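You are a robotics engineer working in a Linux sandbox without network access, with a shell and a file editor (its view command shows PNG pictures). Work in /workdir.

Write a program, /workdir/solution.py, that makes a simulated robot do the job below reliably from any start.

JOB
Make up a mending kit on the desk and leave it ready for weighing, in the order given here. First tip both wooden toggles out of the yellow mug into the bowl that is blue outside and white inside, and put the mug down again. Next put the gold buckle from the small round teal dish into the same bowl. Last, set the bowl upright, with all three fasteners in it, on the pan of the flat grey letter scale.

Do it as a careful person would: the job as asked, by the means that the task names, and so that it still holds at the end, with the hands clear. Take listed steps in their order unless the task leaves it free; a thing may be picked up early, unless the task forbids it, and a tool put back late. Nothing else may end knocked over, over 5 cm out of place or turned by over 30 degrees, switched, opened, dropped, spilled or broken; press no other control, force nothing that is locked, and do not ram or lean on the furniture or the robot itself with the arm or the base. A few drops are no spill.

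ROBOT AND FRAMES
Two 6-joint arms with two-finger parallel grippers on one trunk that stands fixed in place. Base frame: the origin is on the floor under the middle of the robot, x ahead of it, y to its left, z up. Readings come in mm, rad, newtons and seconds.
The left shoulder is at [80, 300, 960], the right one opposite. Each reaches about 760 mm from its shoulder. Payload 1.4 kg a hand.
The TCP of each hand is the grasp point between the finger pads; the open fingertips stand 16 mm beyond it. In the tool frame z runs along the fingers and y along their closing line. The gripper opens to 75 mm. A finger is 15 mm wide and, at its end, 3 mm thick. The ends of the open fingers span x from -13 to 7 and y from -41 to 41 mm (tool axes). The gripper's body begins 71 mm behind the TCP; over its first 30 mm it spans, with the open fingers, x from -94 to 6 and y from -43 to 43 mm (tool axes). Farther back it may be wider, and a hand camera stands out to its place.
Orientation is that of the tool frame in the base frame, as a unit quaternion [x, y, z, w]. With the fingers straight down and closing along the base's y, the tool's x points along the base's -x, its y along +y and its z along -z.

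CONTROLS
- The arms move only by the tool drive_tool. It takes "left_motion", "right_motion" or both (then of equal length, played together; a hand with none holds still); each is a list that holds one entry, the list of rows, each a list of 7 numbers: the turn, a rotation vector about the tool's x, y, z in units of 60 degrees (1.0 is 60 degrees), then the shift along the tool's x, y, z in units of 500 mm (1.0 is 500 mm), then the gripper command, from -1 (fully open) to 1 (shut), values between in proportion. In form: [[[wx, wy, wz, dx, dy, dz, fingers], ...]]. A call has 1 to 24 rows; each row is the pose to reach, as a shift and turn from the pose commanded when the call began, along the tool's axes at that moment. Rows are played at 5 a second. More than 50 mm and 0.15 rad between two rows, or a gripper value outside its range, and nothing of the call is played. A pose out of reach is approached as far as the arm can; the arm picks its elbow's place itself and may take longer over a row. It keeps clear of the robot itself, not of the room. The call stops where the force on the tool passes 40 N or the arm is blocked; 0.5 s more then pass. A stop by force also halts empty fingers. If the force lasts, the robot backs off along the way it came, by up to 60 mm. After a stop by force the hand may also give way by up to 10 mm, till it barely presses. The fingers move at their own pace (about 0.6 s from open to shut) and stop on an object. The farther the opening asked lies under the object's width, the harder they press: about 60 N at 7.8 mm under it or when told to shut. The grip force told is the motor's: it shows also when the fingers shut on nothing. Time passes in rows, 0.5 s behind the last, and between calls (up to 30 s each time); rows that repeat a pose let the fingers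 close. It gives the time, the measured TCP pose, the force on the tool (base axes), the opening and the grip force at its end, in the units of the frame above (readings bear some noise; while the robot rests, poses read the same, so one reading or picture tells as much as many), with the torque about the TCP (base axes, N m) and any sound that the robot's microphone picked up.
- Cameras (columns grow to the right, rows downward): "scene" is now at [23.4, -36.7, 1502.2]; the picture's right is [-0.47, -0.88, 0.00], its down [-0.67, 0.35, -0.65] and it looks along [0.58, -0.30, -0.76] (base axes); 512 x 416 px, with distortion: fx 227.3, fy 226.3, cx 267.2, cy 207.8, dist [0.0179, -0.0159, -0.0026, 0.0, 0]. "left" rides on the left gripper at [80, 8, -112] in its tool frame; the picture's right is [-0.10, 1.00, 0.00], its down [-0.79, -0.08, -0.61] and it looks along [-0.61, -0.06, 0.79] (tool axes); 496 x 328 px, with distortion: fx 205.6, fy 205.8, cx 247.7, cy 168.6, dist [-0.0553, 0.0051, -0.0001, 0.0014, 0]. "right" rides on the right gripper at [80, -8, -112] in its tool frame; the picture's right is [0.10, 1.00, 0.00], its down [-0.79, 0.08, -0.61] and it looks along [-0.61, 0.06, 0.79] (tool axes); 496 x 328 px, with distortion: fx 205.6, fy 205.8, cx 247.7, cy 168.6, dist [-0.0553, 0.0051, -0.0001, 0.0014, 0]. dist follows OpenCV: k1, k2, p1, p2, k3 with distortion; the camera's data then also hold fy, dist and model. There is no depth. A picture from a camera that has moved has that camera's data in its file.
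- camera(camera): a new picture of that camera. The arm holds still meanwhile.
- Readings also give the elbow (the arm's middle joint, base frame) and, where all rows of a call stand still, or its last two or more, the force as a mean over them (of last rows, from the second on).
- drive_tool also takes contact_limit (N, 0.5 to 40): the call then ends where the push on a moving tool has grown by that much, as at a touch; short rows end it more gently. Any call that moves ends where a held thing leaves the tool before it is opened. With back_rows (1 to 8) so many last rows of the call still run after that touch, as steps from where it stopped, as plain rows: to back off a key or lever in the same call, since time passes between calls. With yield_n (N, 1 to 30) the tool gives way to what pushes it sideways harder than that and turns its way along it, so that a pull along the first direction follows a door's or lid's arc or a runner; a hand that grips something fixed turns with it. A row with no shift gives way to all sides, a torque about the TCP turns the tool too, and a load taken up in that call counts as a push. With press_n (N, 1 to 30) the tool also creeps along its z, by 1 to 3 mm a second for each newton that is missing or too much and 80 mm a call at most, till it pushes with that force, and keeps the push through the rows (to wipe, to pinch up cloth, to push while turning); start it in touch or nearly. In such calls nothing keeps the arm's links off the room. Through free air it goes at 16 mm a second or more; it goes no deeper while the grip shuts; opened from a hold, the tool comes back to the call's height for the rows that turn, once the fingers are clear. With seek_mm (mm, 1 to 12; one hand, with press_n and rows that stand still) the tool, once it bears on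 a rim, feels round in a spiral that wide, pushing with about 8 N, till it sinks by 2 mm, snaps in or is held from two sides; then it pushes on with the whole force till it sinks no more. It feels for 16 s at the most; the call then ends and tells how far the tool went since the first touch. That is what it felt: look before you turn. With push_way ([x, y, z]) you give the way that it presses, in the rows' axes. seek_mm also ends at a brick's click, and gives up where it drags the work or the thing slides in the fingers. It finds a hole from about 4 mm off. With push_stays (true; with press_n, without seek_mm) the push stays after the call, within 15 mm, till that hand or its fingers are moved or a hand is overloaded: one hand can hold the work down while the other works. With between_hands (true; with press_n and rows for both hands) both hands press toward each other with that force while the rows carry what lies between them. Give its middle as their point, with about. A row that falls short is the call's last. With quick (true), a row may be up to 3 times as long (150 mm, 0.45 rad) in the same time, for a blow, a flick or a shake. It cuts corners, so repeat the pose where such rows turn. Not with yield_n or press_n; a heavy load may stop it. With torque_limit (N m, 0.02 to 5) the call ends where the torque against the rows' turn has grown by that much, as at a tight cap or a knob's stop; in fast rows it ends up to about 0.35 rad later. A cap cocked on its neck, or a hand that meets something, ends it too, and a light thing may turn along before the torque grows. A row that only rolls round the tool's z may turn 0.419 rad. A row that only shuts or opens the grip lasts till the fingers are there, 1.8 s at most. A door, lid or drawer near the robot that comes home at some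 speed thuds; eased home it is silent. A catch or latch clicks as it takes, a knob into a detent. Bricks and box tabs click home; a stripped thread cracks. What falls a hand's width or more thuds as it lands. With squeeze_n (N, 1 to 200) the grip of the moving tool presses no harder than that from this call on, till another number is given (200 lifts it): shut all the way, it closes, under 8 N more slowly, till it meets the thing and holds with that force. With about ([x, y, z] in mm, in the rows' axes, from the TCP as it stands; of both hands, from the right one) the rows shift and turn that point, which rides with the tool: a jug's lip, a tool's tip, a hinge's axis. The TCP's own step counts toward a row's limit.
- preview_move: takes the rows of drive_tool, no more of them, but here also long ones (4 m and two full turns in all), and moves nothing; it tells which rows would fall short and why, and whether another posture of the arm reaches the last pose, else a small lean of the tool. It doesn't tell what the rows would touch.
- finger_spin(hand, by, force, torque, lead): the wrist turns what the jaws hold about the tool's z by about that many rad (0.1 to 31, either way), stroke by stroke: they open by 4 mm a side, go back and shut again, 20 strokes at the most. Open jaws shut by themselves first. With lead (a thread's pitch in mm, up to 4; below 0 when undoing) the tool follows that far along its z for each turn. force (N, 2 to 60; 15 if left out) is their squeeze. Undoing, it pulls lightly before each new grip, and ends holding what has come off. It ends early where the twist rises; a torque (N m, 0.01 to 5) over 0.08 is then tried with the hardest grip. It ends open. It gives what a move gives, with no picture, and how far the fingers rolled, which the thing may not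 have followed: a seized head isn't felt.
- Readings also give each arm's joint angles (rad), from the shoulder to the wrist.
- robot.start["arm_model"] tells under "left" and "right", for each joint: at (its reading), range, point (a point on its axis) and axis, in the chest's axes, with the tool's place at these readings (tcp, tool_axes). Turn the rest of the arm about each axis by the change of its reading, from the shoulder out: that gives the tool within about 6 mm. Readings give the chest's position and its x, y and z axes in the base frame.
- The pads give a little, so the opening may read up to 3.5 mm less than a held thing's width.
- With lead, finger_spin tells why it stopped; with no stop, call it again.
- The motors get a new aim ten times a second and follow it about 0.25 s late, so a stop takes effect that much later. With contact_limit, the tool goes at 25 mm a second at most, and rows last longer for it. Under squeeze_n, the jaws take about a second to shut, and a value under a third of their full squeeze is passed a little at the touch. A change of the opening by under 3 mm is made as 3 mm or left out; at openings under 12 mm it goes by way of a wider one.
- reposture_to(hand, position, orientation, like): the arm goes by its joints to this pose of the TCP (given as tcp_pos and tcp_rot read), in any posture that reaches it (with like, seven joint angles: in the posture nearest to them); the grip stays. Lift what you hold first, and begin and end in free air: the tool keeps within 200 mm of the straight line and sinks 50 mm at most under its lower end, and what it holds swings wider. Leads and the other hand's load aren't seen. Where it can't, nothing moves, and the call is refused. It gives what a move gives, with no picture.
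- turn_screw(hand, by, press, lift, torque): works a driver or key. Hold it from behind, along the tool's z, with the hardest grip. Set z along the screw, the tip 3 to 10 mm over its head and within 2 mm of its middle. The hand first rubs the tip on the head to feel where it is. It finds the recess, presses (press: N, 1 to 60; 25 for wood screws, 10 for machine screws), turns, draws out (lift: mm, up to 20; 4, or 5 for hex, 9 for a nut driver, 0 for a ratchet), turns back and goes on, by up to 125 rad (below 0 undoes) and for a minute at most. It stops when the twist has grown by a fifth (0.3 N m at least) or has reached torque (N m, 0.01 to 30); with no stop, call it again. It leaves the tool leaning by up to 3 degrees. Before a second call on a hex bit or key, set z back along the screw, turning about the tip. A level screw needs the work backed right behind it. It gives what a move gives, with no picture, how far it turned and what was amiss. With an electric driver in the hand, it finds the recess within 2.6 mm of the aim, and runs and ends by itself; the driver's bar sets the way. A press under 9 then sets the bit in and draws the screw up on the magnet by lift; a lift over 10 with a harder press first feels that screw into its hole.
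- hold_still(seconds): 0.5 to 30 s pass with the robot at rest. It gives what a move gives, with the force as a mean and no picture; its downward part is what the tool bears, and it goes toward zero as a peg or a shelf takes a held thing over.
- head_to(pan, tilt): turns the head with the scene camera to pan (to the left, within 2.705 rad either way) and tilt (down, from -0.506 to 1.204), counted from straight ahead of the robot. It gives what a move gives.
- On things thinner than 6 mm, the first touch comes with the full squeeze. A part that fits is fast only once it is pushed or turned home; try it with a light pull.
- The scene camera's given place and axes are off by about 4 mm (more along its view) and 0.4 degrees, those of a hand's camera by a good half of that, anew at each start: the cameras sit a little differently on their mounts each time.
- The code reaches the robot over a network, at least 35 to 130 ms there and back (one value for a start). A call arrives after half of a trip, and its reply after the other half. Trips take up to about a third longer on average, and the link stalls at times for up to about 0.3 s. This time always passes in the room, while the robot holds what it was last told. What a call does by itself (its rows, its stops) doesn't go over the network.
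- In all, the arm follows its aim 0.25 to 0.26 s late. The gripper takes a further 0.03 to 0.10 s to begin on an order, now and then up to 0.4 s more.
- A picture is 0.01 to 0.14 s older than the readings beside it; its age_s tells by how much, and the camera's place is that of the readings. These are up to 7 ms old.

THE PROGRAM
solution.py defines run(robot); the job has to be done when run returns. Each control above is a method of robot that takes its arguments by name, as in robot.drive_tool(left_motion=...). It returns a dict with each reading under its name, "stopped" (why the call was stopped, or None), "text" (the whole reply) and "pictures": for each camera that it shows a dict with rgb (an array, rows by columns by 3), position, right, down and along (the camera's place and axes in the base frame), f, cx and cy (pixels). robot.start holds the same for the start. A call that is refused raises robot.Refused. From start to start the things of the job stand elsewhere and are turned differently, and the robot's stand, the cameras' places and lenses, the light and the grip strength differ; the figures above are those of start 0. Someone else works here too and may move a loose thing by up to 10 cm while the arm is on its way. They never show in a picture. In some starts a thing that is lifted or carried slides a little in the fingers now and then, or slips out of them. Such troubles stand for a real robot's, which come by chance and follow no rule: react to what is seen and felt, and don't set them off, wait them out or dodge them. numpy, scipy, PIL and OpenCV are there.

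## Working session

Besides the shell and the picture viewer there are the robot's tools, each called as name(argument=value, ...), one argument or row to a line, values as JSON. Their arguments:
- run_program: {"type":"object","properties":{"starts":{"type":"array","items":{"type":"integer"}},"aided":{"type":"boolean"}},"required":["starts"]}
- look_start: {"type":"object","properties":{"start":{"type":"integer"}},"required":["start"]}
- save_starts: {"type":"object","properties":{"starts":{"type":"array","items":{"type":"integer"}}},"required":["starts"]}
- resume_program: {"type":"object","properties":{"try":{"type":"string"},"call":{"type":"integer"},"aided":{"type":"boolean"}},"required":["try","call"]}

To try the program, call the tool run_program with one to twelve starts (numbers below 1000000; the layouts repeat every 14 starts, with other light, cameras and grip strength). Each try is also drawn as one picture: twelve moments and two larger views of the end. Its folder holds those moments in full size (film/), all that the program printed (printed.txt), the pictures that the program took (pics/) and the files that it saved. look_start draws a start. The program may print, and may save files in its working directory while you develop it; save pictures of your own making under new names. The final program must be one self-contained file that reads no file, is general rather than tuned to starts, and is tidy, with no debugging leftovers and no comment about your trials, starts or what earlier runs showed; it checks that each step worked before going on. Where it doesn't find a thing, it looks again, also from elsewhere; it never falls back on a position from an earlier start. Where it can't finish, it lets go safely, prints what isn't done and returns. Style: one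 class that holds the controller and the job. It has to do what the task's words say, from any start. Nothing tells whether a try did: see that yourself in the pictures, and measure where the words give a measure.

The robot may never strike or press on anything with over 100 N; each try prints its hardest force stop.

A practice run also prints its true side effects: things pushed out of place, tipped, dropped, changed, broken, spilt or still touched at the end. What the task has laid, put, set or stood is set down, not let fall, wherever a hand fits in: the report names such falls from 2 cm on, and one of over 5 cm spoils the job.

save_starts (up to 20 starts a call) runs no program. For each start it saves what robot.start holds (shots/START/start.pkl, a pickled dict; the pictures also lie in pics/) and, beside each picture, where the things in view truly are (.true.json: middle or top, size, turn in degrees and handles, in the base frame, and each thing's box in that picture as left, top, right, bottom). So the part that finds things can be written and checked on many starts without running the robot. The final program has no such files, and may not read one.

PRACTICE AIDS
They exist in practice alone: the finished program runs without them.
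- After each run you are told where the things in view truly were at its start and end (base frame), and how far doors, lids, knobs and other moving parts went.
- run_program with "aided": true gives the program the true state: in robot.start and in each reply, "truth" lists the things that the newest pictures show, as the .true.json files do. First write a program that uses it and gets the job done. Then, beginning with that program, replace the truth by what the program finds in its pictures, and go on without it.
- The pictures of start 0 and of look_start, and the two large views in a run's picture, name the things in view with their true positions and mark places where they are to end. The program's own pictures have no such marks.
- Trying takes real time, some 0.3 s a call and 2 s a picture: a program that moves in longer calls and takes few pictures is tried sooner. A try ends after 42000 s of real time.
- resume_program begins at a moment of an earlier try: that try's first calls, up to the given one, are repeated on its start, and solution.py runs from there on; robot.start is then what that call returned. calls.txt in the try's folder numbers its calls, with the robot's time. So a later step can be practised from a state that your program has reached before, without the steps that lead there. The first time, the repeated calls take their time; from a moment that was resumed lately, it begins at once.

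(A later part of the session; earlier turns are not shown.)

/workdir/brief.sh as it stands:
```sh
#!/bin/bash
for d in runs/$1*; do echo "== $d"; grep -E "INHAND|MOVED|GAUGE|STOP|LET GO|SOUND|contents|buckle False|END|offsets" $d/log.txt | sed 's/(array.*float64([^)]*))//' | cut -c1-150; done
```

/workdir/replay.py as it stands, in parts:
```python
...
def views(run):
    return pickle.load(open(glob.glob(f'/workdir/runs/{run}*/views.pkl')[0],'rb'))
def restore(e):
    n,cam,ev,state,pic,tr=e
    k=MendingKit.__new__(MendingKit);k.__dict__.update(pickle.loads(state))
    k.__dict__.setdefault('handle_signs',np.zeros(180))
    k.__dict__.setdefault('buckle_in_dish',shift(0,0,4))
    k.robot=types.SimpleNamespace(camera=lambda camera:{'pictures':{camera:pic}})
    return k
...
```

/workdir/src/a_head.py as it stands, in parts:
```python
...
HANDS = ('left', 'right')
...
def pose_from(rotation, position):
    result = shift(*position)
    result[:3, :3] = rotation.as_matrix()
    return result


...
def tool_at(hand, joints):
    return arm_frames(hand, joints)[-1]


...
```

run_program(
  starts=[115,126,127,128,129,130,131,133],
  aided=true,
)

```text
start 115: the program ran to its end; ended at 148 s after 93 calls; force stops 0; side effects: buckle was dropped, not set down; belt buckle was let fall 5 cm into its place; picture: runs/023_start115/film.png
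truly, at the start (base frame, mm): mug middle [542.0, -210.0, 807.0], turned -177.0 degrees; cereal bowl middle [505.0, -16.0, 794.0], turned 137.0 degrees; belt buckle middle [536.0, 190.0, 766.0], turned -177.0 degrees; letter scale pan top [765.0, -115.0, 778.0], turned -177.0 degrees; trinket dish middle [536.0, 190.0, 771.0], turned -177.0 degrees; thread spool middle [697.0, 350.0, 787.0], turned -134.0 degrees; sewing machine switch middle [730.0, 337.0, 795.0], turned to -0.0 degrees (shut 0.0, open 20.0); sewing speed dial middle [741.0, 369.0, 875.0], turned to 0.0 degrees (shut 0.0, open 70.0); stitch selector middle [741.0, 369.0, 965.0], turned to 0.0 degrees (shut 0.0, open 70.0); ink pad middle [582.0, -589.0, 766.0], turned -87.0 degrees; rubber stamp middle [662.0, -584.0, 794.0], turned -87.0 degrees; flat battery middle [754.0, -453.0, 766.0], turned -173.0 degrees; battery charger middle [784.0, -357.0, 776.0], turned -87.0 degrees; flat battery middle [756.0, -481.0, 766.0], turned 178.0 degrees; charger contact 1 middle [811.0, -322.0, 790.0], slid to -0.0 (shut 0.0, open 4.0); handwheel middle [820.0, 305.0, 975.0], turned to -0.0 degrees (shut 0.0, open 360.0)
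truly, at the end (base frame, mm): mug middle [539.0, -211.0, 807.0], turned -176.0 degrees; cereal bowl middle [755.0, -126.0, 812.0], turned 98.0 degrees; wooden toggle middle [771.0, -139.0, 791.0], turned 56.0 degrees; wooden toggle middle [750.0, -137.0, 791.0], turned 28.0 degrees; belt buckle middle [760.0, -147.0, 799.0], turned 78.0 degrees; letter scale pan top [765.0, -115.0, 778.0], turned -177.0 degrees; letter scale middle [764.0, -97.0, 769.0], turned -177.0 degrees; trinket dish middle [536.0, 190.0, 771.0], turned -177.0 degrees; letter scale tare button middle [704.0, -15.0, 779.0], slid to -0.0 (shut 0.0, open 2.0); charger contact 1 middle [811.0, -322.0, 790.0], slid to -0.0 (shut 0.0, open 4.0); charger contact 2 middle [813.0, -344.0, 790.0], slid to -0.0 (shut 0.0, open 4.0); battery charger middle [784.0, -357.0, 776.0], turned -87.0 degrees; charger contact 3 middle [814.0, -366.0, 790.0], slid to -0.0 (shut 0.0, open 4.0); charger contact 4 middle [815.0, -388.0, 790.0], slid to -0.0 (shut 0.0, open 4.0); thread spool middle [697.0, 350.0, 787.0], turned -134.0 degrees; sewing machine switch middle [730.0, 337.0, 795.0], turned to -0.0 degrees (shut 0.0, open 20.0)
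truly, parts that move: sewing machine switch turns from 0 (shut) to 20 (open) degrees: -0 at the start, -0 to -0 on the way, -0 at the end; sewing speed dial turns from 0 (shut) to 70 (open) degrees: 0 at the start, 0 to 0 on the way, 0 at the end; stitch selector turns from 0 (shut) to 70 (open) degrees: 0 at the start, 0 to 0 on the way, 0 at the end; charger contact 1 slides from 0 (shut) to 4 (open) mm: -0 at the start, -0 to -0 on the way, -0 at the end; handwheel turns from 0 (shut) to 360 (open) degrees: -0 at the start, -0 to -0 on the way, -0 at the end; winder spindle turns from 0 (shut) to 360 (open) degrees: 0 at the start, 0 to 0 on the way, 0 at the end; charger contact 3 slides from 0 (shut) to 4 (open) mm: -0 at the start, -0 to -0 on the way, -0 at the end; letter scale tare button slides from 0 (shut) to 2 (open) mm: -0 at the start, -0 to -0 on the way, -0 at the end
Trouble: the left arm stopped: stopped in row 4 (left hand): the held thing left the tool; the commanded pose is now the measured one
The mending kit stands on the scale.

start 126: the program ran to its end; ended at 126 s after 85 calls; force stops 0; side effects: none; picture: runs/023_start126/film.png
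truly, at the start (base frame, mm): mug middle [564.0, -308.0, 807.0], turned -142.0 degrees; cereal bowl middle [438.0, -146.0, 794.0], turned -140.0 degrees; belt buckle middle [329.0, 16.0, 766.0], turned -142.0 degrees; letter scale pan top [691.0, -102.0, 778.0], turned -142.0 degrees; stitch selector middle [394.0, 281.0, 965.0], turned to 0.0 degrees (shut 0.0, open 70.0); winder spindle middle [450.0, 330.0, 1033.0], turned to 0.0 degrees (shut 0.0, open 360.0); sewing speed dial middle [394.0, 281.0, 875.0], turned to 0.0 degrees (shut 0.0, open 70.0); handwheel middle [495.0, 273.0, 975.0], turned to -0.0 degrees (shut 0.0, open 360.0); sewing machine middle [366.0, 436.0, 926.0], turned -52.0 degrees; thread spool middle [369.0, 240.0, 787.0], turned -99.0 degrees; sewing machine switch middle [403.0, 248.0, 795.0], turned to -0.0 degrees (shut 0.0, open 20.0); empty bobbin middle [315.0, 299.0, 766.0], turned -142.0 degrees; trinket dish middle [329.0, 16.0, 771.0], turned -142.0 degrees; spares drawer middle [521.0, 584.0, 1225.0], slid to 0.0 (shut 0.0, open 126.0); button tray middle [666.0, 412.0, 1215.0], turned -52.0 degrees; sewing machine cord middle [654.0, 388.0, 775.0]
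truly, at the end (base frame, mm): mug middle [562.0, -312.0, 807.0], turned -136.0 degrees; cereal bowl middle [700.0, -106.0, 812.0], turned -158.0 degrees; wooden toggle middle [699.0, -82.0, 795.0], turned -147.0 degrees; wooden toggle middle [715.0, -109.0, 791.0], turned 136.0 degrees; belt buckle middle [718.0, -95.0, 796.0], turned 128.0 degrees; letter scale pan top [691.0, -102.0, 778.0], turned -142.0 degrees; stitch selector middle [394.0, 281.0, 965.0], turned to 0.0 degrees (shut 0.0, open 70.0); winder spindle middle [450.0, 330.0, 1033.0], turned to 0.0 degrees (shut 0.0, open 360.0); letter scale middle [680.0, -88.0, 769.0], turned -142.0 degrees; letter scale tare button middle [583.0, -55.0, 779.0], slid to -0.0 (shut 0.0, open 2.0); sewing speed dial middle [394.0, 281.0, 875.0], turned to 0.0 degrees (shut 0.0, open 70.0); handwheel middle [495.0, 273.0, 975.0], turned to -0.0 degrees (shut 0.0, open 360.0); sewing machine middle [366.0, 436.0, 926.0], turned -52.0 degrees; thread spool middle [369.0, 240.0, 787.0], turned -99.0 degrees; sewing machine switch middle [403.0, 248.0, 795.0], turned to -0.0 degrees (shut 0.0, open 20.0); empty bobbin middle [315.0, 299.0, 766.0], turned -142.0 degrees
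truly, parts that move: stitch selector turns from 0 (shut) to 70 (open) degrees: 0 at the start, 0 to 0 on the way, 0 at the end; winder spindle turns from 0 (shut) to 360 (open) degrees: 0 at the start, 0 to 0 on the way, 0 at the end; sewing speed dial turns from 0 (shut) to 70 (open) degrees: 0 at the start, 0 to 0 on the way, 0 at the end; handwheel turns from 0 (shut) to 360 (open) degrees: -0 at the start, -0 to -0 on the way, -0 at the end; sewing machine switch turns from 0 (shut) to 20 (open) degrees: -0 at the start, -0 to -0 on the way, -0 at the end; spares drawer slides from 0 (shut) to 126 (open) mm: 0 at the start, 0 to 0 on the way, 0 at the end; letter scale tare button slides from 0 (shut) to 2 (open) mm: -0 at the start, -0 to -0 on the way, -0 at the end; charger contact 1 slides from 0 (shut) to 4 (open) mm: -0 at the start, -0 to -0 on the way, -0 at the end
The mending kit stands on the scale.

start 127: the program ran to its end; ended at 131 s after 88 calls; force stops 0; side effects: none; picture: runs/023_start127/film.png
truly, at the start (base frame, mm): mug middle [600.0, -203.0, 807.0], turned -138.0 degrees; cereal bowl middle [460.0, -95.0, 794.0], turned 116.0 degrees; belt buckle middle [345.0, 105.0, 766.0], turned -138.0 degrees; letter scale pan top [714.0, 11.0, 778.0], turned -138.0 degrees; thread spool middle [369.0, 330.0, 787.0], turned -95.0 degrees; sewing machine switch middle [403.0, 340.0, 795.0], turned to -0.0 degrees (shut 0.0, open 20.0); sewing speed dial middle [391.0, 373.0, 875.0], turned to 0.0 degrees (shut 0.0, open 70.0); stitch selector middle [391.0, 373.0, 965.0], turned to 0.0 degrees (shut 0.0, open 70.0); trinket dish middle [345.0, 105.0, 771.0], turned -138.0 degrees; handwheel middle [493.0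, 372.0, 975.0], turned to -0.0 degrees (shut 0.0, open 360.0); empty bobbin middle [312.0, 386.0, 766.0], turned -138.0 degrees; sewing machine middle [354.0, 525.0, 926.0], turned -48.0 degrees; letter scale tare button middle [603.0, 51.0, 779.0], slid to -0.0 (shut 0.0, open 2.0); stapler middle [742.0, 277.0, 776.0], turned -128.0 degrees; stapler arm middle [741.0, 276.0, 801.0], turned to -0.0 degrees (shut 0.0, open 9.0); letter scale middle [702.0, 24.0, 769.0], turned -138.0 degrees
truly, at the end (base frame, mm): mug middle [599.0, -207.0, 807.0], turned -136.0 degrees; cereal bowl middle [707.0, 21.0, 812.0], turned 168.0 degrees; wooden toggle middle [709.0, 1.0, 791.0], turned 169.0 degrees; letter scale pan top [714.0, 11.0, 778.0], turned -138.0 degrees; letter scale tare button middle [603.0, 51.0, 779.0], slid to -0.0 (shut 0.0, open 2.0); letter scale middle [702.0, 24.0, 769.0], turned -138.0 degrees; stapler arm middle [741.0, 276.0, 801.0], turned to -0.0 degrees (shut 0.0, open 9.0); stapler middle [742.0, 277.0, 776.0], turned -128.0 degrees; trinket dish middle [348.0, 100.0, 771.0], turned -137.0 degrees; battery charger middle [880.0, -165.0, 776.0], turned -48.0 degrees; stitch selector middle [391.0, 373.0, 965.0], turned to 0.0 degrees (shut 0.0, open 70.0); winder spindle middle [445.0, 426.0, 1033.0], turned to 0.0 degrees (shut 0.0, open 360.0); thread spool middle [797.0, 287.0, 1227.0], turned -58.0 degrees
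truly, parts that move: sewing machine switch turns from 0 (shut) to 20 (open) degrees: -0 at the start, -0 to -0 on the way, -0 at the end; sewing speed dial turns from 0 (shut) to 70 (open) degrees: 0 at the start, 0 to 0 on the way, 0 at the end; stitch selector turns from 0 (shut) to 70 (open) degrees: 0 at the start, 0 to 0 on the way, 0 at the end; handwheel turns from 0 (shut) to 360 (open) degrees: -0 at the start, -0 to -0 on the way, -0 at the end; letter scale tare button slides from 0 (shut) to 2 (open) mm: -0 at the start, -0 to -0 on the way, -0 at the end; stapler arm turns from 0 (shut) to 9 (open) degrees: -0 at the start, -0 to -0 on the way, -0 at the end; charger contact 1 slides from 0 (shut) to 4 (open) mm: -0 at the start, -0 to -0 on the way, -0 at the end; charger contact 2 slides from 0 (shut) to 4 (open) mm: -0 at the start, -0 to -0 on the way, -0 at the end
The mending kit stands on the scale.

start 128: the program ran to its end; ended at 290 s after 223 calls; force stops 0; side effects: mug tipped; picture: runs/023_start128/film.png
truly, at the start (base frame, mm): mug middle [581.0, -204.0, 807.0], turned -140.0 degrees; cereal bowl middle [411.0, -40.0, 794.0], turned -62.0 degrees; belt buckle middle [338.0, 114.0, 766.0], turned -140.0 degrees; letter scale pan top [703.0, 5.0, 778.0], turned -140.0 degrees; thread spool middle [372.0, 338.0, 787.0], turned -97.0 degrees; sewing machine switch middle [406.0, 347.0, 795.0], turned to -0.0 degrees (shut 0.0, open 20.0); stitch selector middle [396.0, 380.0, 965.0], turned to 0.0 degrees (shut 0.0, open 70.0); empty bobbin middle [317.0, 396.0, 766.0], turned -140.0 degrees; trinket dish middle [338.0, 114.0, 771.0], turned -140.0 degrees; handwheel middle [498.0, 375.0, 975.0],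 turned to -0.0 degrees (shut 0.0, open 360.0); sewing machine middle [365.0, 534.0, 926.0], turned -50.0 degrees; letter scale tare button middle [595.0, 49.0, 779.0], slid to -0.0 (shut 0.0, open 2.0); stapler middle [743.0, 270.0, 776.0], turned -130.0 degrees; stapler arm middle [742.0, 268.0, 801.0], turned to -0.0 degrees (shut 0.0, open 9.0); letter scale middle [692.0, 18.0, 769.0], turned -140.0 degrees
truly, at the end (base frame, mm): mug middle [478.0, -203.0, 790.0], turned 154.0 degrees; cereal bowl middle [411.0, -40.0, 794.0], turned -62.0 degrees; belt buckle middle [338.0, 114.0, 766.0], turned -140.0 degrees; letter scale pan top [703.0, 5.0, 778.0], turned -140.0 degrees; thread spool middle [372.0, 338.0, 787.0], turned -97.0 degrees; sewing speed dial middle [396.0, 380.0, 875.0], turned to 0.0 degrees (shut 0.0, open 70.0); stitch selector middle [396.0, 380.0, 965.0], turned to 0.0 degrees (shut 0.0, open 70.0); empty bobbin middle [317.0, 396.0, 766.0], turned -140.0 degrees; trinket dish middle [338.0, 114.0, 771.0], turned -140.0 degrees; handwheel middle [498.0, 375.0, 975.0], turned to -0.0 degrees (shut 0.0, open 360.0); sewing machine middle [365.0, 534.0, 926.0], turned -50.0 degrees; letter scale tare button middle [595.0, 49.0, 779.0], slid to -0.0 (shut 0.0, open 2.0); sewing machine cord middle [654.0, 493.0, 775.0]; letter scale middle [692.0, 18.0, 769.0], turned -140.0 degrees; stapler middle [743.0, 270.0, 776.0], turned -130.0 degrees; stapler arm middle [742.0, 268.0, 801.0], turned to -0.0 degrees (shut 0.0, open 9.0)
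truly, parts that move: sewing machine switch turns from 0 (shut) to 20 (open) degrees: -0 at the start, -0 to -0 on the way, -0 at the end; stitch selector turns from 0 (shut) to 70 (open) degrees: 0 at the start, 0 to 0 on the way, 0 at the end; handwheel turns from 0 (shut) to 360 (open) degrees: -0 at the start, -0 to -0 on the way, -0 at the end; letter scale tare button slides from 0 (shut) to 2 (open) mm: -0 at the start, -0 to -0 on the way, -0 at the end; stapler arm turns from 0 (shut) to 9 (open) degrees: -0 at the start, -0 to -0 on the way, -0 at the end; charger contact 1 slides from 0 (shut) to 4 (open) mm: -0 at the start, -0 to -0 on the way, -0 at the end; charger contact 2 slides from 0 (shut) to 4 (open) mm: -0 at the start, -0 to -0 on the way, -0 at the end; sewing speed dial turns from 0 (shut) to 70 (open) degrees: 0 at the start, 0 to 0 on the way, 0 at the end
Trouble: the right arm stopped: stopped in row 10 (right hand): the held thing left the tool; the commanded pose is now the measured one
Trouble: the mug does not show from close by
Trouble: the mug does not show from close by
Trouble: the mug does not show from close by
Trouble: the mug does not show from close by
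Not done: tip both toggles into the bowl; put the buckle into the bowl; set the bowl on the scale

start 129: the program ran to its end; ended at 155 s after 100 calls; force stops 0; side effects: none; picture: runs/023_start129/film.png
truly, at the start (base frame, mm): mug middle [542.0, -210.0, 807.0], turned -177.0 degrees; cereal bowl middle [505.0, -16.0, 794.0], turned 137.0 degrees; belt buckle middle [536.0, 190.0, 766.0], turned -177.0 degrees; letter scale pan top [765.0, -115.0, 778.0], turned -177.0 degrees; trinket dish middle [536.0, 190.0, 771.0], turned -177.0 degrees; thread spool middle [697.0, 350.0, 787.0], turned -134.0 degrees; sewing machine switch middle [730.0, 337.0, 795.0], turned to -0.0 degrees (shut 0.0, open 20.0); sewing speed dial middle [741.0, 369.0, 875.0], turned to 0.0 degrees (shut 0.0, open 70.0); stitch selector middle [741.0, 369.0, 965.0], turned to 0.0 degrees (shut 0.0, open 70.0); ink pad middle [582.0, -589.0, 766.0], turned -87.0 degrees; rubber stamp middle [662.0, -584.0, 794.0], turned -87.0 degrees; flat battery middle [754.0, -453.0, 766.0], turned -173.0 degrees; battery charger middle [784.0, -357.0, 776.0], turned -87.0 degrees; flat battery middle [756.0, -481.0, 766.0], turned 178.0 degrees; charger contact 1 middle [811.0, -322.0, 790.0], slid to -0.0 (shut 0.0, open 4.0); charger contact 2 middle [813.0, -344.0, 790.0], slid to -0.0 (shut 0.0, open 4.0)
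truly, at the end (base frame, mm): mug middle [539.0, -213.0, 807.0], turned -176.0 degrees; cereal bowl middle [756.0, -120.0, 812.0], turned 96.0 degrees; wooden toggle middle [757.0, -135.0, 791.0], turned -59.0 degrees; wooden toggle middle [738.0, -112.0, 791.0], turned -106.0 degrees; belt buckle middle [770.0, -120.0, 788.0], turned 120.0 degrees; letter scale pan top [765.0, -115.0, 778.0], turned -177.0 degrees; letter scale middle [764.0, -97.0, 769.0], turned -177.0 degrees; trinket dish middle [536.0, 190.0, 771.0], turned -177.0 degrees; letter scale tare button middle [704.0, -15.0, 779.0], slid to -0.0 (shut 0.0, open 2.0); charger contact 1 middle [811.0, -322.0, 790.0], slid to -0.0 (shut 0.0, open 4.0); charger contact 2 middle [813.0, -344.0, 790.0], slid to -0.0 (shut 0.0, open 4.0); battery charger middle [784.0, -357.0, 776.0], turned -87.0 degrees; charger contact 3 middle [814.0, -366.0, 790.0], slid to -0.0 (shut 0.0, open 4.0); charger contact 4 middle [815.0, -388.0, 790.0], slid to -0.0 (shut 0.0, open 4.0); thread spool middle [697.0, 350.0, 787.0], turned -134.0 degrees; sewing machine switch middle [730.0, 337.0, 795.0], turned to -0.0 degrees (shut 0.0, open 20.0)
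truly, parts that move: sewing machine switch turns from 0 (shut) to 20 (open) degrees: -0 at the start, -0 to -0 on the way, -0 at the end; sewing speed dial turns from 0 (shut) to 70 (open) degrees: 0 at the start, 0 to 0 on the way, 0 at the end; stitch selector turns from 0 (shut) to 70 (open) degrees: 0 at the start, 0 to 0 on the way, 0 at the end; charger contact 1 slides from 0 (shut) to 4 (open) mm: -0 at the start, -0 to -0 on the way, -0 at the end; charger contact 2 slides from 0 (shut) to 4 (open) mm: -0 at the start, -0 to -0 on the way, -0 at the end; letter scale tare button slides from 0 (shut) to 2 (open) mm: -0 at the start, -0 to -0 on the way, -0 at the end; handwheel turns from 0 (shut) to 360 (open) degrees: -0 at the start, -0 to -0 on the way, -0 at the end; charger contact 3 slides from 0 (shut) to 4 (open) mm: -0 at the start, -0 to -0 on the way, -0 at the end
The mending kit stands on the scale.

start 130: the program ran to its end; ended at 199 s after 128 calls; force stops 0; side effects: none; picture: runs/023_start130/film.png
truly, at the start (base frame, mm): mug middle [669.0, 262.0, 807.0], turned -89.0 degrees; cereal bowl middle [490.0, 250.0, 794.0], turned 135.0 degrees; belt buckle middle [268.0, 271.0, 766.0], turned -89.0 degrees; letter scale pan top [581.0, 488.0, 778.0], turned -89.0 degrees; trinket dish middle [268.0, 271.0, 771.0], turned -89.0 degrees; stitch selector middle [97.0, 483.0, 965.0], turned to 0.0 degrees (shut 0.0, open 70.0); handwheel middle [164.0, 559.0, 975.0], turned to -0.0 degrees (shut 0.0, open 360.0); letter scale tare button middle [479.0, 431.0, 779.0], slid to -0.0 (shut 0.0, open 2.0); winder spindle middle [92.0, 557.0, 1033.0], turned to 0.0 degrees (shut 0.0, open 360.0); sewing machine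 middle [-43.0, 554.0, 926.0], turned 1.0 degrees; letter scale middle [564.0, 488.0, 769.0], turned -89.0 degrees; stapler middle [399.0, 684.0, 776.0], turned -79.0 degrees; stapler arm middle [399.0, 683.0, 801.0], turned to -0.0 degrees (shut 0.0, open 9.0)
truly, at the end (base frame, mm): mug middle [674.0, 273.0, 807.0], turned -69.0 degrees; cereal bowl middle [591.0, 487.0, 812.0], turned -156.0 degrees; wooden toggle middle [592.0, 473.0, 791.0], turned -11.0 degrees; wooden toggle middle [573.0, 491.0, 791.0], turned -142.0 degrees; belt buckle middle [595.0, 498.0, 794.0], turned 60.0 degrees; letter scale pan top [581.0, 488.0, 778.0], turned -89.0 degrees; letter scale middle [564.0, 488.0, 769.0], turned -89.0 degrees; letter scale tare button middle [479.0, 431.0, 779.0], slid to -0.0 (shut 0.0, open 2.0); stapler arm middle [399.0, 683.0, 801.0], turned to -0.0 degrees (shut 0.0, open 9.0); stapler middle [399.0, 684.0, 776.0], turned -79.0 degrees; battery charger middle [823.0, 499.0, 776.0], turned 1.0 degrees; trinket dish middle [268.0, 272.0, 771.0], turned -89.0 degrees; handwheel middle [164.0, 559.0, 975.0], turned to -0.0 degrees (shut 0.0, open 360.0); battery charger cord middle [795.0, 737.0, 772.0]; thread spool middle [427.0, 732.0, 1227.0], turned -9.0 degrees; flat battery middle [919.0, 466.0, 766.0], turned -85.0 degrees
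truly, parts that move: stitch selector turns from 0 (shut) to 70 (open) degrees: 0 at the start, 0 to 0 on the way, 0 at the end; handwheel turns from 0 (shut) to 360 (open) degrees: -0 at the start, -0 to -0 on the way, -0 at the end; letter scale tare button slides from 0 (shut) to 2 (open) mm: -0 at the start, -0 to -0 on the way, -0 at the end; winder spindle turns from 0 (shut) to 360 (open) degrees: 0 at the start, 0 to 0 on the way, 0 at the end; stapler arm turns from 0 (shut) to 9 (open) degrees: -0 at the start, -0 to -0 on the way, -0 at the end; charger contact 1 slides from 0 (shut) to 4 (open) mm: -0 at the start, -0 to -0 on the way, -0 at the end; charger contact 2 slides from 0 (shut) to 4 (open) mm: -0 at the start, -0 to -0 on the way, -0 at the end; charger contact 3 slides from 0 (shut) to 4 (open) mm: -0 at the start, -0 to -0 on the way, -0 at the end
Trouble: the left arm stopped: stopped in row 5 (left hand): the held thing left the tool; the commanded pose is now the measured one
The mending kit stands on the scale.

start 131: the program ran to its end; ended at 138 s after 89 calls; force stops 0; side effects: none; picture: runs/023_start131/film.png
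truly, at the start (base frame, mm): mug middle [622.0, -290.0, 807.0], turned -140.0 degrees; cereal bowl middle [472.0, -142.0, 794.0], turned -95.0 degrees; belt buckle middle [379.0, 28.0, 766.0], turned -140.0 degrees; letter scale pan top [744.0, -81.0, 778.0], turned -140.0 degrees; sewing speed dial middle [436.0, 294.0, 875.0], turned to 0.0 degrees (shut 0.0, open 70.0); empty bobbin middle [357.0, 310.0, 766.0], turned -140.0 degrees; thread spool middle [412.0, 252.0, 787.0], turned -97.0 degrees; stitch selector middle [436.0, 294.0, 965.0], turned to 0.0 degrees (shut 0.0, open 70.0); sewing machine switch middle [446.0, 261.0, 795.0], turned to -0.0 degrees (shut 0.0, open 20.0); sewing machine middle [405.0, 448.0, 926.0], turned -50.0 degrees; handwheel middle [538.0, 289.0, 975.0], turned to -0.0 degrees (shut 0.0, open 360.0); winder spindle middle [491.0, 344.0, 1033.0], turned to 0.0 degrees (shut 0.0, open 360.0); trinket dish middle [379.0, 28.0, 771.0], turned -140.0 degrees; bobbin cover middle [263.0, 505.0, 830.0], slid to 0.0 (shut 0.0, open 28.0); wound bobbin middle [271.0, 512.0, 822.0], turned -140.0 degrees; sewing start key middle [271.0, 512.0, 950.0], slid to -0.0 (shut 0.0, open 3.0)
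truly, at the end (base frame, mm): mug middle [618.0, -291.0, 807.0], turned -141.0 degrees; cereal bowl middle [742.0, -94.0, 812.0], turned -122.0 degrees; wooden toggle middle [755.0, -93.0, 791.0], turned 158.0 degrees; belt buckle middle [756.0, -98.0, 799.0], turned 142.0 degrees; letter scale pan top [744.0, -81.0, 778.0], turned -140.0 degrees; sewing speed dial middle [436.0, 294.0, 875.0], turned to 0.0 degrees (shut 0.0, open 70.0); empty bobbin middle [357.0, 310.0, 766.0], turned -140.0 degrees; thread spool middle [412.0, 252.0, 787.0], turned -97.0 degrees; letter scale tare button middle [635.0, -37.0, 779.0], slid to -0.0 (shut 0.0, open 2.0); stitch selector middle [436.0, 294.0, 965.0], turned to 0.0 degrees (shut 0.0, open 70.0); letter scale middle [732.0, -67.0, 769.0], turned -140.0 degrees; sewing machine switch middle [446.0, 261.0, 795.0], turned to -0.0 degrees (shut 0.0, open 20.0); sewing machine middle [405.0, 448.0, 926.0], turned -50.0 degrees; handwheel middle [538.0, 289.0, 975.0], turned to -0.0 degrees (shut 0.0, open 360.0); winder spindle middle [491.0, 344.0, 1033.0], turned to 0.0 degrees (shut 0.0, open 360.0); trinket dish middle [381.0, 25.0, 771.0], turned -140.0 degrees
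truly, parts that move: sewing speed dial turns from 0 (shut) to 70 (open) degrees: 0 at the start, 0 to 0 on the way, 0 at the end; stitch selector turns from 0 (shut) to 70 (open) degrees: 0 at the start, 0 to 0 on the way, 0 at the end; sewing machine switch turns from 0 (shut) to 20 (open) degrees: -0 at the start, -0 to -0 on the way, -0 at the end; handwheel turns from 0 (shut) to 360 (open) degrees: -0 at the start, -0 to -0 on the way, -0 at the end; winder spindle turns from 0 (shut) to 360 (open) degrees: 0 at the start, 0 to 0 on the way, 0 at the end; bobbin cover slides from 0 (shut) to 28 (open) mm: 0 at the start, 0 to 0 on the way, 0 at the end; sewing start key slides from 0 (shut) to 3 (open) mm: -0 at the start, -0 to -0 on the way, -0 at the end; letter scale tare button slides from 0 (shut) to 2 (open) mm: -0 at the start, -0 to -0 on the way, -0 at the end
The mending kit stands on the scale.

start 133: the program ran to its end; ended at 280 s after 186 calls; force stops 0; side effects: none; picture: runs/023_start133/film.png
truly, at the start (base frame, mm): mug middle [656.0, -133.0, 807.0], turned -129.0 degrees; cereal bowl middle [461.0, 7.0, 794.0], turned -136.0 degrees; belt buckle middle [355.0, 131.0, 766.0], turned -129.0 degrees; letter scale pan top [735.0, 96.0, 778.0], turned -129.0 degrees; sewing speed dial middle [360.0, 403.0, 875.0], turned to 0.0 degrees (shut 0.0, open 70.0); sewing machine switch middle [376.0, 372.0, 795.0], turned to -0.0 degrees (shut 0.0, open 20.0); thread spool middle [345.0, 357.0, 787.0], turned -86.0 degrees; stitch selector middle [360.0, 403.0, 965.0], turned to 0.0 degrees (shut 0.0, open 70.0); handwheel middle [460.0, 418.0, 975.0], turned to -0.0 degrees (shut 0.0, open 360.0); empty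 bobbin middle [279.0, 403.0, 766.0], turned -129.0 degrees; trinket dish middle [355.0, 131.0, 771.0], turned -129.0 degrees; sewing machine middle [299.0, 548.0, 926.0], turned -39.0 degrees; letter scale tare button middle [619.0, 118.0, 779.0], slid to -0.0 (shut 0.0, open 2.0); stapler middle [721.0, 363.0, 776.0], turned -119.0 degrees; stapler arm middle [720.0, 362.0, 801.0], turned to -0.0 degrees (shut 0.0, open 9.0); bobbin cover middle [149.0, 576.0, 830.0], slid to 0.0 (shut 0.0, open 28.0)
truly, at the end (base frame, mm): mug middle [656.0, -139.0, 807.0], turned -125.0 degrees; cereal bowl middle [524.0, -52.0, 794.0], turned -131.0 degrees; wooden toggle middle [513.0, -47.0, 773.0], turned 168.0 degrees; belt buckle middle [355.0, 131.0, 766.0], turned -129.0 degrees; letter scale pan top [735.0, 96.0, 778.0], turned -129.0 degrees; sewing machine switch middle [376.0, 372.0, 795.0], turned to -0.0 degrees (shut 0.0, open 20.0); thread spool middle [345.0, 357.0, 787.0], turned -86.0 degrees; sewing speed dial middle [360.0, 403.0, 875.0], turned to 0.0 degrees (shut 0.0, open 70.0); stitch selector middle [360.0, 403.0, 965.0], turned to 0.0 degrees (shut 0.0, open 70.0); trinket dish middle [355.0, 131.0, 771.0], turned -129.0 degrees; handwheel middle [460.0, 418.0, 975.0], turned to -0.0 degrees (shut 0.0, open 360.0); empty bobbin middle [279.0, 403.0, 766.0], turned -129.0 degrees; sewing machine middle [299.0, 548.0, 926.0], turned -39.0 degrees; letter scale tare button middle [619.0, 118.0, 779.0], slid to -0.0 (shut 0.0, open 2.0); stapler middle [721.0, 363.0, 776.0], turned -119.0 degrees; stapler arm middle [720.0, 362.0, 801.0], turned to -0.0 degrees (shut 0.0, open 9.0)
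truly, parts that move: sewing speed dial turns from 0 (shut) to 70 (open) degrees: 0 at the start, 0 to 0 on the way, 0 at the end; sewing machine switch turns from 0 (shut) to 20 (open) degrees: -0 at the start, -0 to -0 on the way, -0 at the end; stitch selector turns from 0 (shut) to 70 (open) degrees: 0 at the start, 0 to 0 on the way, 0 at the end; handwheel turns from 0 (shut) to 360 (open) degrees: -0 at the start, -0 to -0 on the way, -0 at the end; letter scale tare button slides from 0 (shut) to 2 (open) mm: -0 at the start, -0 to -0 on the way, -0 at the end; stapler arm turns from 0 (shut) to 9 (open) degrees: -0 at the start, -0 to -0 on the way, -0 at the end; bobbin cover slides from 0 (shut) to 28 (open) mm: 0 at the start, 0 to 0 on the way, 0 at the end; charger contact 1 slides from 0 (shut) to 4 (open) mm: -0 at the start, -0 to -0 on the way, -0 at the end
Trouble: the right hand cannot get at the mug
Trouble: the right arm stopped: right hand out of reach, approached as far as the arm can: row 8 (row 8: the arm would meet the other arm; short by 10.0 mm and 0.0 rad)
Trouble: the right arm stopped: right hand out of reach, approached as far as the arm can: row 7 (row 7: the arm would meet the other arm; short by 4.0 mm and 0.0 rad)
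Trouble: the right arm stopped: right hand out of reach, approached as far as the arm can: row 8 (row 8: the arm would meet the other arm; short by 8.0 mm and 0.0 rad)
Trouble: the right arm stopped: right hand out of reach, approached as far as the arm can: row 8 (row 8: the arm would meet the other arm; short by 9.0 mm and 0.0 rad)
Trouble: the right arm stopped: right hand out of reach, approached as far as the arm can: row 8 (row 8: the arm would meet the other arm; short by 10.0 mm and 0.0 rad)
Not done: put the buckle into the bowl; set the bowl on the scale
```

```bash
cd /workdir; ./brief.sh 023_start115 | sed -n 1,12p; ./brief.sh 023_start128 | head -8; ./brief.sh 023_start130 | head -22;  ./brief.sh 023_start133 | head -20; cat > t_loss.py <<'E'
from replay import *
N = {'mug': 'mug', 'bowl': 'cereal bowl', 'buckle': 'belt buckle'}
np.set_printoptions(precision=0,suppress=True,linewidth=200)
for run in sys.argv[1:]:
  for f in sorted(glob.glob(f'runs/{run}*/log.pkl')):
    L=pickle.load(open(f,'rb'))
    for i,(n,kw,r) in enumerate(L):
        if 'left the tool' in (r.get('stopped') or ''):
            h='left' if 'left_motion' in kw else 'right';print(f.split('/')[1],i+1,r['stopped'][:18])
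            j=i-1
            while L[j][0]!='drive_tool' or L[j][2][h+'_grasp_force']>10:j-=1
            for m in range(j+1,i+1):
                n2,kw2,r2=L[m]
                if n2!='drive_tool':continue
                T=pose_from(Rotation.from_quat(r2[h+'_tcp_rot']),r2[h+'_tcp_pos'])
                if m==j+1:name=min((t for t in r2['truth'] if t['name'] in N.values()),key=lambda t:np.linalg.norm(T[:3,3]-t['centre']))['name']
                t={x['name']:x for x in r2['truth']}.get(name)
                print('  ',m+1,name,len(kw2[h+'_motion'][0]),'t',r2['clock'],'tcp',T[:3,3],'lean %.0f'%np.degrees(np.arccos(-T[2,2])),'w',r2[h+'_gripper_width'],'g',r2[h+'_grasp_force'],t and (np.linalg.solve(T,np.r_[t['centre'],1])[:3]),t and t['centre'][2],t and t['tilt'])
E
python3 t_loss.py 023 012_start119
```

```text
== runs/023_start115
  INHAND #14 mug tilt-off 1 loc [-16.  -0.  47.] w 13.5
#15 GAUGE [-3.  0.  1.] [-0. -1. -1.] tcp at [64. -0. 63.] [0.98] tilt 1 true 1
  offsets right [ 0.4  0.4  0.1 -0.8  0.6 -0.2] lean 52 w 13.5
#19 GAUGE [-2.  0.  0.] [ 0.  1. -1.] tcp at [62. -0. 64.] [1.0] tilt 59 true 60
#26 GAUGE [ 3. -0. -1.] [ 0. -5.  1.] tcp at [65. -0. 62.] [0.98] tilt 5 true 5
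  INHAND #27 mug tilt-off 0 loc [-14.  -0.  49.] w 13.5
  contents (594, 0) (2, np.False_)
  INHAND #50 buckle tilt-off 0 loc [-6. -4. 10.] w 23.1
  offsets left [ 0.3  1.9 -1.6  3.5  0.4  4.9] lean 4 w 23.1
  STOP 55 clock: 91.9 | left_tcp_pos: [483.7, -9.9, 862.3] | left_tcp_rot: [0.224, 0.813, -0.184, 0.505] | left_wrist_force: [0.6, 0.3, -0.1] | left_w
  INHAND #55 buckle tilt-off -56 loc [33.  3. 70.] w 0.0
== runs/023_start128
  INHAND #18 mug tilt-off -0 loc [-26.  -7.  59.] w 13.8
#19 GAUGE [0. 1. 2.] [-1.  0. -2.] tcp at [65. -1. 60.] [0.96] tilt 1 true 0
  offsets right [-0.5  1.3 -0.1  2.4 -0.6  0.2] lean 52 w 13.8
  STOP 20 clock: 25.0 | left_tcp_pos: [308.7, 297.9, 885.0] | left_tcp_rot: [0.004, 1.0, -0.003, 0.007] | left_wrist_force: [0.5, -0.1, -0.3] | left_w
  INHAND #20 mug tilt-off 56 loc [  72. -134.   48.] w 0.0
LET GO 20
  contents (0, 0) (0, np.False_)
== runs/023_start130
  MOVED #20 mug [0. 7. 1.] tcp-to-it 65
  INHAND #21 mug tilt-off -0 loc [ 35. -56.   7.] w 11.6
#22 GAUGE [ 1. -6.  0.] [-4.  0. -3.] tcp at [-27.  15.  79.] [0.86] tilt 1 true 0
  offsets left [ 0.7  0.7 -0.3 -3.7  0.4 -3.3] lean 54 w 11.6
  STOP 23 clock: 29.1 | left_tcp_pos: [668.3, 275.9, 904.5] | left_tcp_rot: [0.069, 0.912, -0.157, 0.373] | left_wrist_force: [0.0, 0.2, -0.1] | left_
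  INHAND #23 mug tilt-off -16 loc [78. 13. 66.] w 0.0
LET GO 23
  contents (0, 0) (0, np.False_)
  contents (0, 0) (0, np.False_)
  contents (0, 0) (0, np.False_)
  INHAND #53 mug tilt-off 1 loc [ 36. -49.  10.] w 10.6
#54 GAUGE [ 0. -5. -1.] [-2.  1. -2.] tcp at [-28.  15.  80.] [0.88] tilt 2 true 1
  offsets left [ 0.6  1.2 -1.5 -2.5  2.  -1.9] lean 54 w 10.6
#59 GAUGE [ 0. -0.  0.] [-2.  1. -1.] tcp at [-28.  15.  80.] [0.84] tilt 59 true 59
  SOUND 62 heard: thud, thud
#68 GAUGE [ 1.  0. -1.] [-2.  1. -2.] tcp at [-29.  14.  80.] [0.86] tilt 4 true 6
  MOVED #72 mug [-6.  1. -3.] tcp-to-it 59
  contents (534, 0) (2, np.False_)
  INHAND #89 buckle tilt-off 1 loc [  3. -13.  15.] w 23.1
  offsets left [ 0.6  0.5 -1.3 -1.8  1.7 -1.7] lean 0 w 23.1
  contents (527, 434) (2, np.True_)
== runs/023_start133
LET GO 9
  MOVED #18 bowl [ 64. -57.   0.] tcp-to-it 142
  contents (0, 0) (0, np.False_)
  contents (0, 0) (0, np.False_)
  contents (0, 0) (0, np.False_)
  INHAND #53 mug tilt-off -0 loc [-22.  -4.  54.] w 13.6
#54 GAUGE [ 0. -0.  1.] [ 1. -0.  0.] tcp at [65.  0. 60.] [1.0] tilt 1 true 0
  offsets right [ 0.1  2.1 -1.8  3.7  2.1 -1.1] lean 52 w 13.6
#59 GAUGE [-1.  0.  0.] [-0.  1. -1.] tcp at [64.  0. 61.] [1.0] tilt 60 true 58
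#65 GAUGE [ 1. -0. -0.] [-0. -1.  1.] tcp at [66.  0. 60.] [1.0] tilt 1 true 1
  contents (575, 0) (2, np.False_)
LET GO 81
  contents (560, 0) (2, np.False_)
  contents (656, 0) (3, np.False_)
  contents (523, 0) (2, np.False_)
LET GO 106
  contents (556, 0) (2, np.False_)
  contents (653, 0) (3, np.False_)
  contents (511, 0) (2, np.False_)
023_start115 55 stopped in row 4 (
   49 belt buckle 3 t 79.1 tcp [540. 186. 782.] lean 9 w 23.1 g 57.1 [ 7.  4. 15.] 766.0 0
   50 belt buckle 7 t 81.0 tcp [535. 188. 802.] lean 8 w 23.1 g 57.0 [ 7.  5. 17.] 784.0 1
   51 belt buckle 15 t 84.7 tcp [524. 179. 836.] lean 56 w 23.1 g 57.1 [ 5.  6. 25.] 817.0 49
   52 belt buckle 18 t 88.9 tcp [470.   0. 889.] lean 76 w 23.1 g 57.6 [21. 15. 26.] 861.0 66
   54 belt buckle 2 t 90.2 tcp [469.   0. 888.] lean 76 w 23.1 g 56.4 [21. 15. 26.] 860.0 66
   55 belt buckle 5 t 91.9 tcp [484. -10. 862.] lean 65 w 0.0 g 39.7 [55. 12. 73.] 781.0 0
023_start128 20 stopped in row 10 
   17 mug 3 t 20.0 tcp [ 540. -240.  835.] lean 54 w 13.8 g 52.0 [-9. -2. 60.] 808.0 0
   18 mug 6 t 21.9 tcp [ 540. -240.  858.] lean 54 w 13.8 g 52.1 [-7. -1. 61.] 828.0 0
   20 mug 15 t 25.0 tcp [ 490. -112.  937.] lean 46 w 0.0 g 40.2 [  93. -139.   46.] 790.0 89
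023_start130 23 stopped in row 5 (
   20 mug 3 t 25.2 tcp [694. 307. 835.] lean 51 w 11.6 g 54.3 [ 23. -46.  12.] 808.0 0
   21 mug 6 t 27.0 tcp [696. 308. 855.] lean 51 w 11.6 g 54.6 [ 25. -47.  13.] 826.0 0
   23 mug 15 t 29.1 tcp [668. 276. 904.] lean 48 w 0.0 g 37.1 [63. 16. 74.] 807.0 0
012_start119 34 stopped in row 7 (
   31 mug 3 t 50.1 tcp [ 633. -172.  855.] lean 59 w 13.9 g 60.5 [16. -4. 66.] 808.0 0
   32 mug 6 t 51.9 tcp [ 630. -172.  872.] lean 59 w 13.9 g 59.8 [20. -4. 67.] 821.0 1
   33 mug 2 t 52.9 tcp [ 630. -173.  879.] lean 59 w 13.9 g 59.6 [22. -4. 68.] 826.0 2
   34 mug 18 t 55.2 tcp [ 618. -118.  940.] lean 47 w 0.0 g 45.4 [166.  -8.  73.] 791.0 89
```

```bash
cd /workdir
grep -v "settle\|fingers" runs/023_start133/log.txt | sed -n '1,8p;32,46p' | cut -c1-200; python3 - <<'E'
from replay import *
np.set_printoptions(precision=0,suppress=True,linewidth=200)
for f in sorted(glob.glob('runs/02[13]*/log.pkl')+glob.glob('runs/019*/log.pkl')):
    L=pickle.load(open(f,'rb'));s=int(f.split('start')[1].split('/')[0]);k=restore(views(f.split('/')[1])[0])
    print(s,s%14,[(tool_at(h,k.home[h])[:3,3],np.degrees(k.home[h])) for h in HANDS])
E
```

```text
#1 look scene: bowl[-2.  4.] dish[-3.  6.] mug[-3.  4.]+5deg scale[1. 1.] (scale 0.96) (mugness 0.84)
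PICK mug t 0.0
#4 look right: bowl[-7.  1.] mug[-7. -1.]+1deg (mugness 0.93)
#8 look scene: bowl[-6. -0.] dish[-7.  3.] mug[-7. -1.]+3deg scale[-4. -2.] (scale 0.96) (mugness 0.86)
#9 look right: bowl[-18.  -9.] mug[-20.  -7.]+149deg (mugness 0.95)
LET GO 9
#16 look scene: bowl[-6.  0.] dish[-8.  3.] mug[-7. -0.]+3deg scale[-4. -1.] (scale 0.96) (mugness 0.84)
  MOVED #18 bowl [ 64. -57.   0.] tcp-to-it 142
#73 look right: bowl[-6. -1.] dish[-2. -1.] mug[-8. -5.]+3deg (mugness 0.90)
  contents (575, 0) (2, np.False_)
PICK buckle t 103.1
#75 look right: bowl[-22.   1.] dish[-22.   3.]
  buckle True 0.75 [334. 135. 764.]
#77 look scene: mug[-7. -5.]+3deg scale[-4. -6.] (scale 0.90) (mugness 0.80)
#78 look right: dish[-22.   0.]
  buckle True 0.85 [333. 132. 764.]
LET GO 81
#88 look scene: bowl[-6. -6.] dish[-4. -0.] mug[-8. -5.]+5deg scale[-2. -9.] (scale 0.96) (mugness 0.80)
#91 look right: bowl[-6. -3.] dish[-3. -1.]
  contents (560, 0) (2, np.False_)
#93 look right: bowl[-6. -2.] dish[-3. -2.] mug[-8. -5.]+5deg (mugness 0.96)
  contents (656, 0) (3, np.False_)
#96 look right: bowl[-7. -2.] mug[-7. -5.]+5deg (mugness 0.76)
113 1 [(array([386., 222., 885.]), array([-12.,  26.,  94.,  60.,   0., -12.])), (array([ 397., -299.,  884.]), array([ 0., 27., 93., 60.,  0., -0.]))]
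117 5 [(array([299., 244., 885.]), array([-11.,   8., 119.,  54.,   0., -11.])), (array([ 398., -304.,  884.]), array([-0., 27., 93., 60.,  0., -0.]))]
119 7 [(array([398., 299., 885.]), array([-0., 27., 93., 60.,  0.,  0.])), (array([ 397., -297.,  883.]), array([ 0., 27., 94., 60., -0., -0.]))]
121 9 [(array([497., 299., 863.]), array([-0., 52., 55., 72.,  0.,  0.])), (array([ 395., -301.,  884.]), array([-0., 27., 93., 60., -0., -0.]))]
115 3 [(array([398., 298., 885.]), array([-0., 27., 93., 60.,  0.,  0.])), (array([ 397., -301.,  884.]), array([-0., 27., 93., 60., -0., -0.]))]
116 4 [(array([248., 313., 879.]), array([ -1., -51., 163.,  27.,  -1.,  15.])), (array([ 243., -314.,  876.]), array([  1., -52., 164.,  29.,   1., -16.]))]
118 6 [(array([397., 299., 885.]), array([-0., 27., 93., 60., -0.,  0.])), (array([ 399., -297.,  884.]), array([ 0., 27., 93., 59., -0., -0.]))]
122 10 [(array([393., 303., 889.]), array([ 0., 27., 93., 62., -0.,  0.])), (array([ 398., -299.,  884.]), array([ 0., 27., 93., 60.,  0., -0.]))]
123 11 [(array([302., 240., 883.]), array([-12.,   9., 118.,  54.,   0., -11.])), (array([ 398., -301.,  885.]), array([-0., 27., 93., 60., -0., -0.]))]
124 12 [(array([302., 302., 888.]), array([  0.,   8., 118.,  55.,  -0.,   0.])), (array([ 397., -303.,  884.]), array([-0., 27., 93., 60.,  0., -0.]))]
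125 13 [(array([397., 297., 886.]), array([-0., 27., 93., 60.,  0.,  0.])), (array([ 396., -303.,  884.]), array([-0., 27., 94., 60.,  0., -0.]))]
115 3 [(array([398., 298., 885.]), array([-0., 27., 93., 60.,  0.,  0.])), (array([ 397., -301.,  884.]), array([-0., 27., 93., 60., -0., -0.]))]
126 0 [(array([ 306.,  300., 1033.]), array([ -0., -21., 111.,  61.,  -0.,   0.])), (array([ 257., -595.,  888.]), array([-50.,  26.,  94.,  59.,   1., -50.]))]
127 1 [(array([386., 222., 886.]), array([-12.,  26.,  94.,  60.,   0., -12.])), (array([ 397., -300.,  884.]), array([ 0., 27., 93., 60.,  0., -0.]))]
128 2 [(array([309., 298., 885.]), array([ -0.,   8., 118.,  53.,   0.,   0.])), (array([ 399., -300.,  884.]), array([ 0., 27., 93., 59.,  0., -0.]))]
129 3 [(array([399., 303., 886.]), array([ 0., 27., 93., 60., -0.,  0.])), (array([ 397., -299.,  884.]), array([ 0., 27., 93., 60.,  0., -0.]))]
130 4 [(array([248., 313., 879.]), array([ -0., -51., 163.,  27.,  -1.,  15.])), (array([ 242., -314.,  876.]), array([  1., -52., 164.,  29.,   1., -16.]))]
131 5 [(array([299., 246., 885.]), array([-11.,   8., 119.,  54.,  -0., -11.])), (array([ 398., -299.,  885.]), array([-0., 27., 94., 60., -0., -0.]))]
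133 7 [(array([398., 301., 884.]), array([ 0., 27., 93., 60.,  0.,  0.])), (array([ 397., -303.,  884.]), array([-0., 27., 94., 59.,  0., -0.]))]
```

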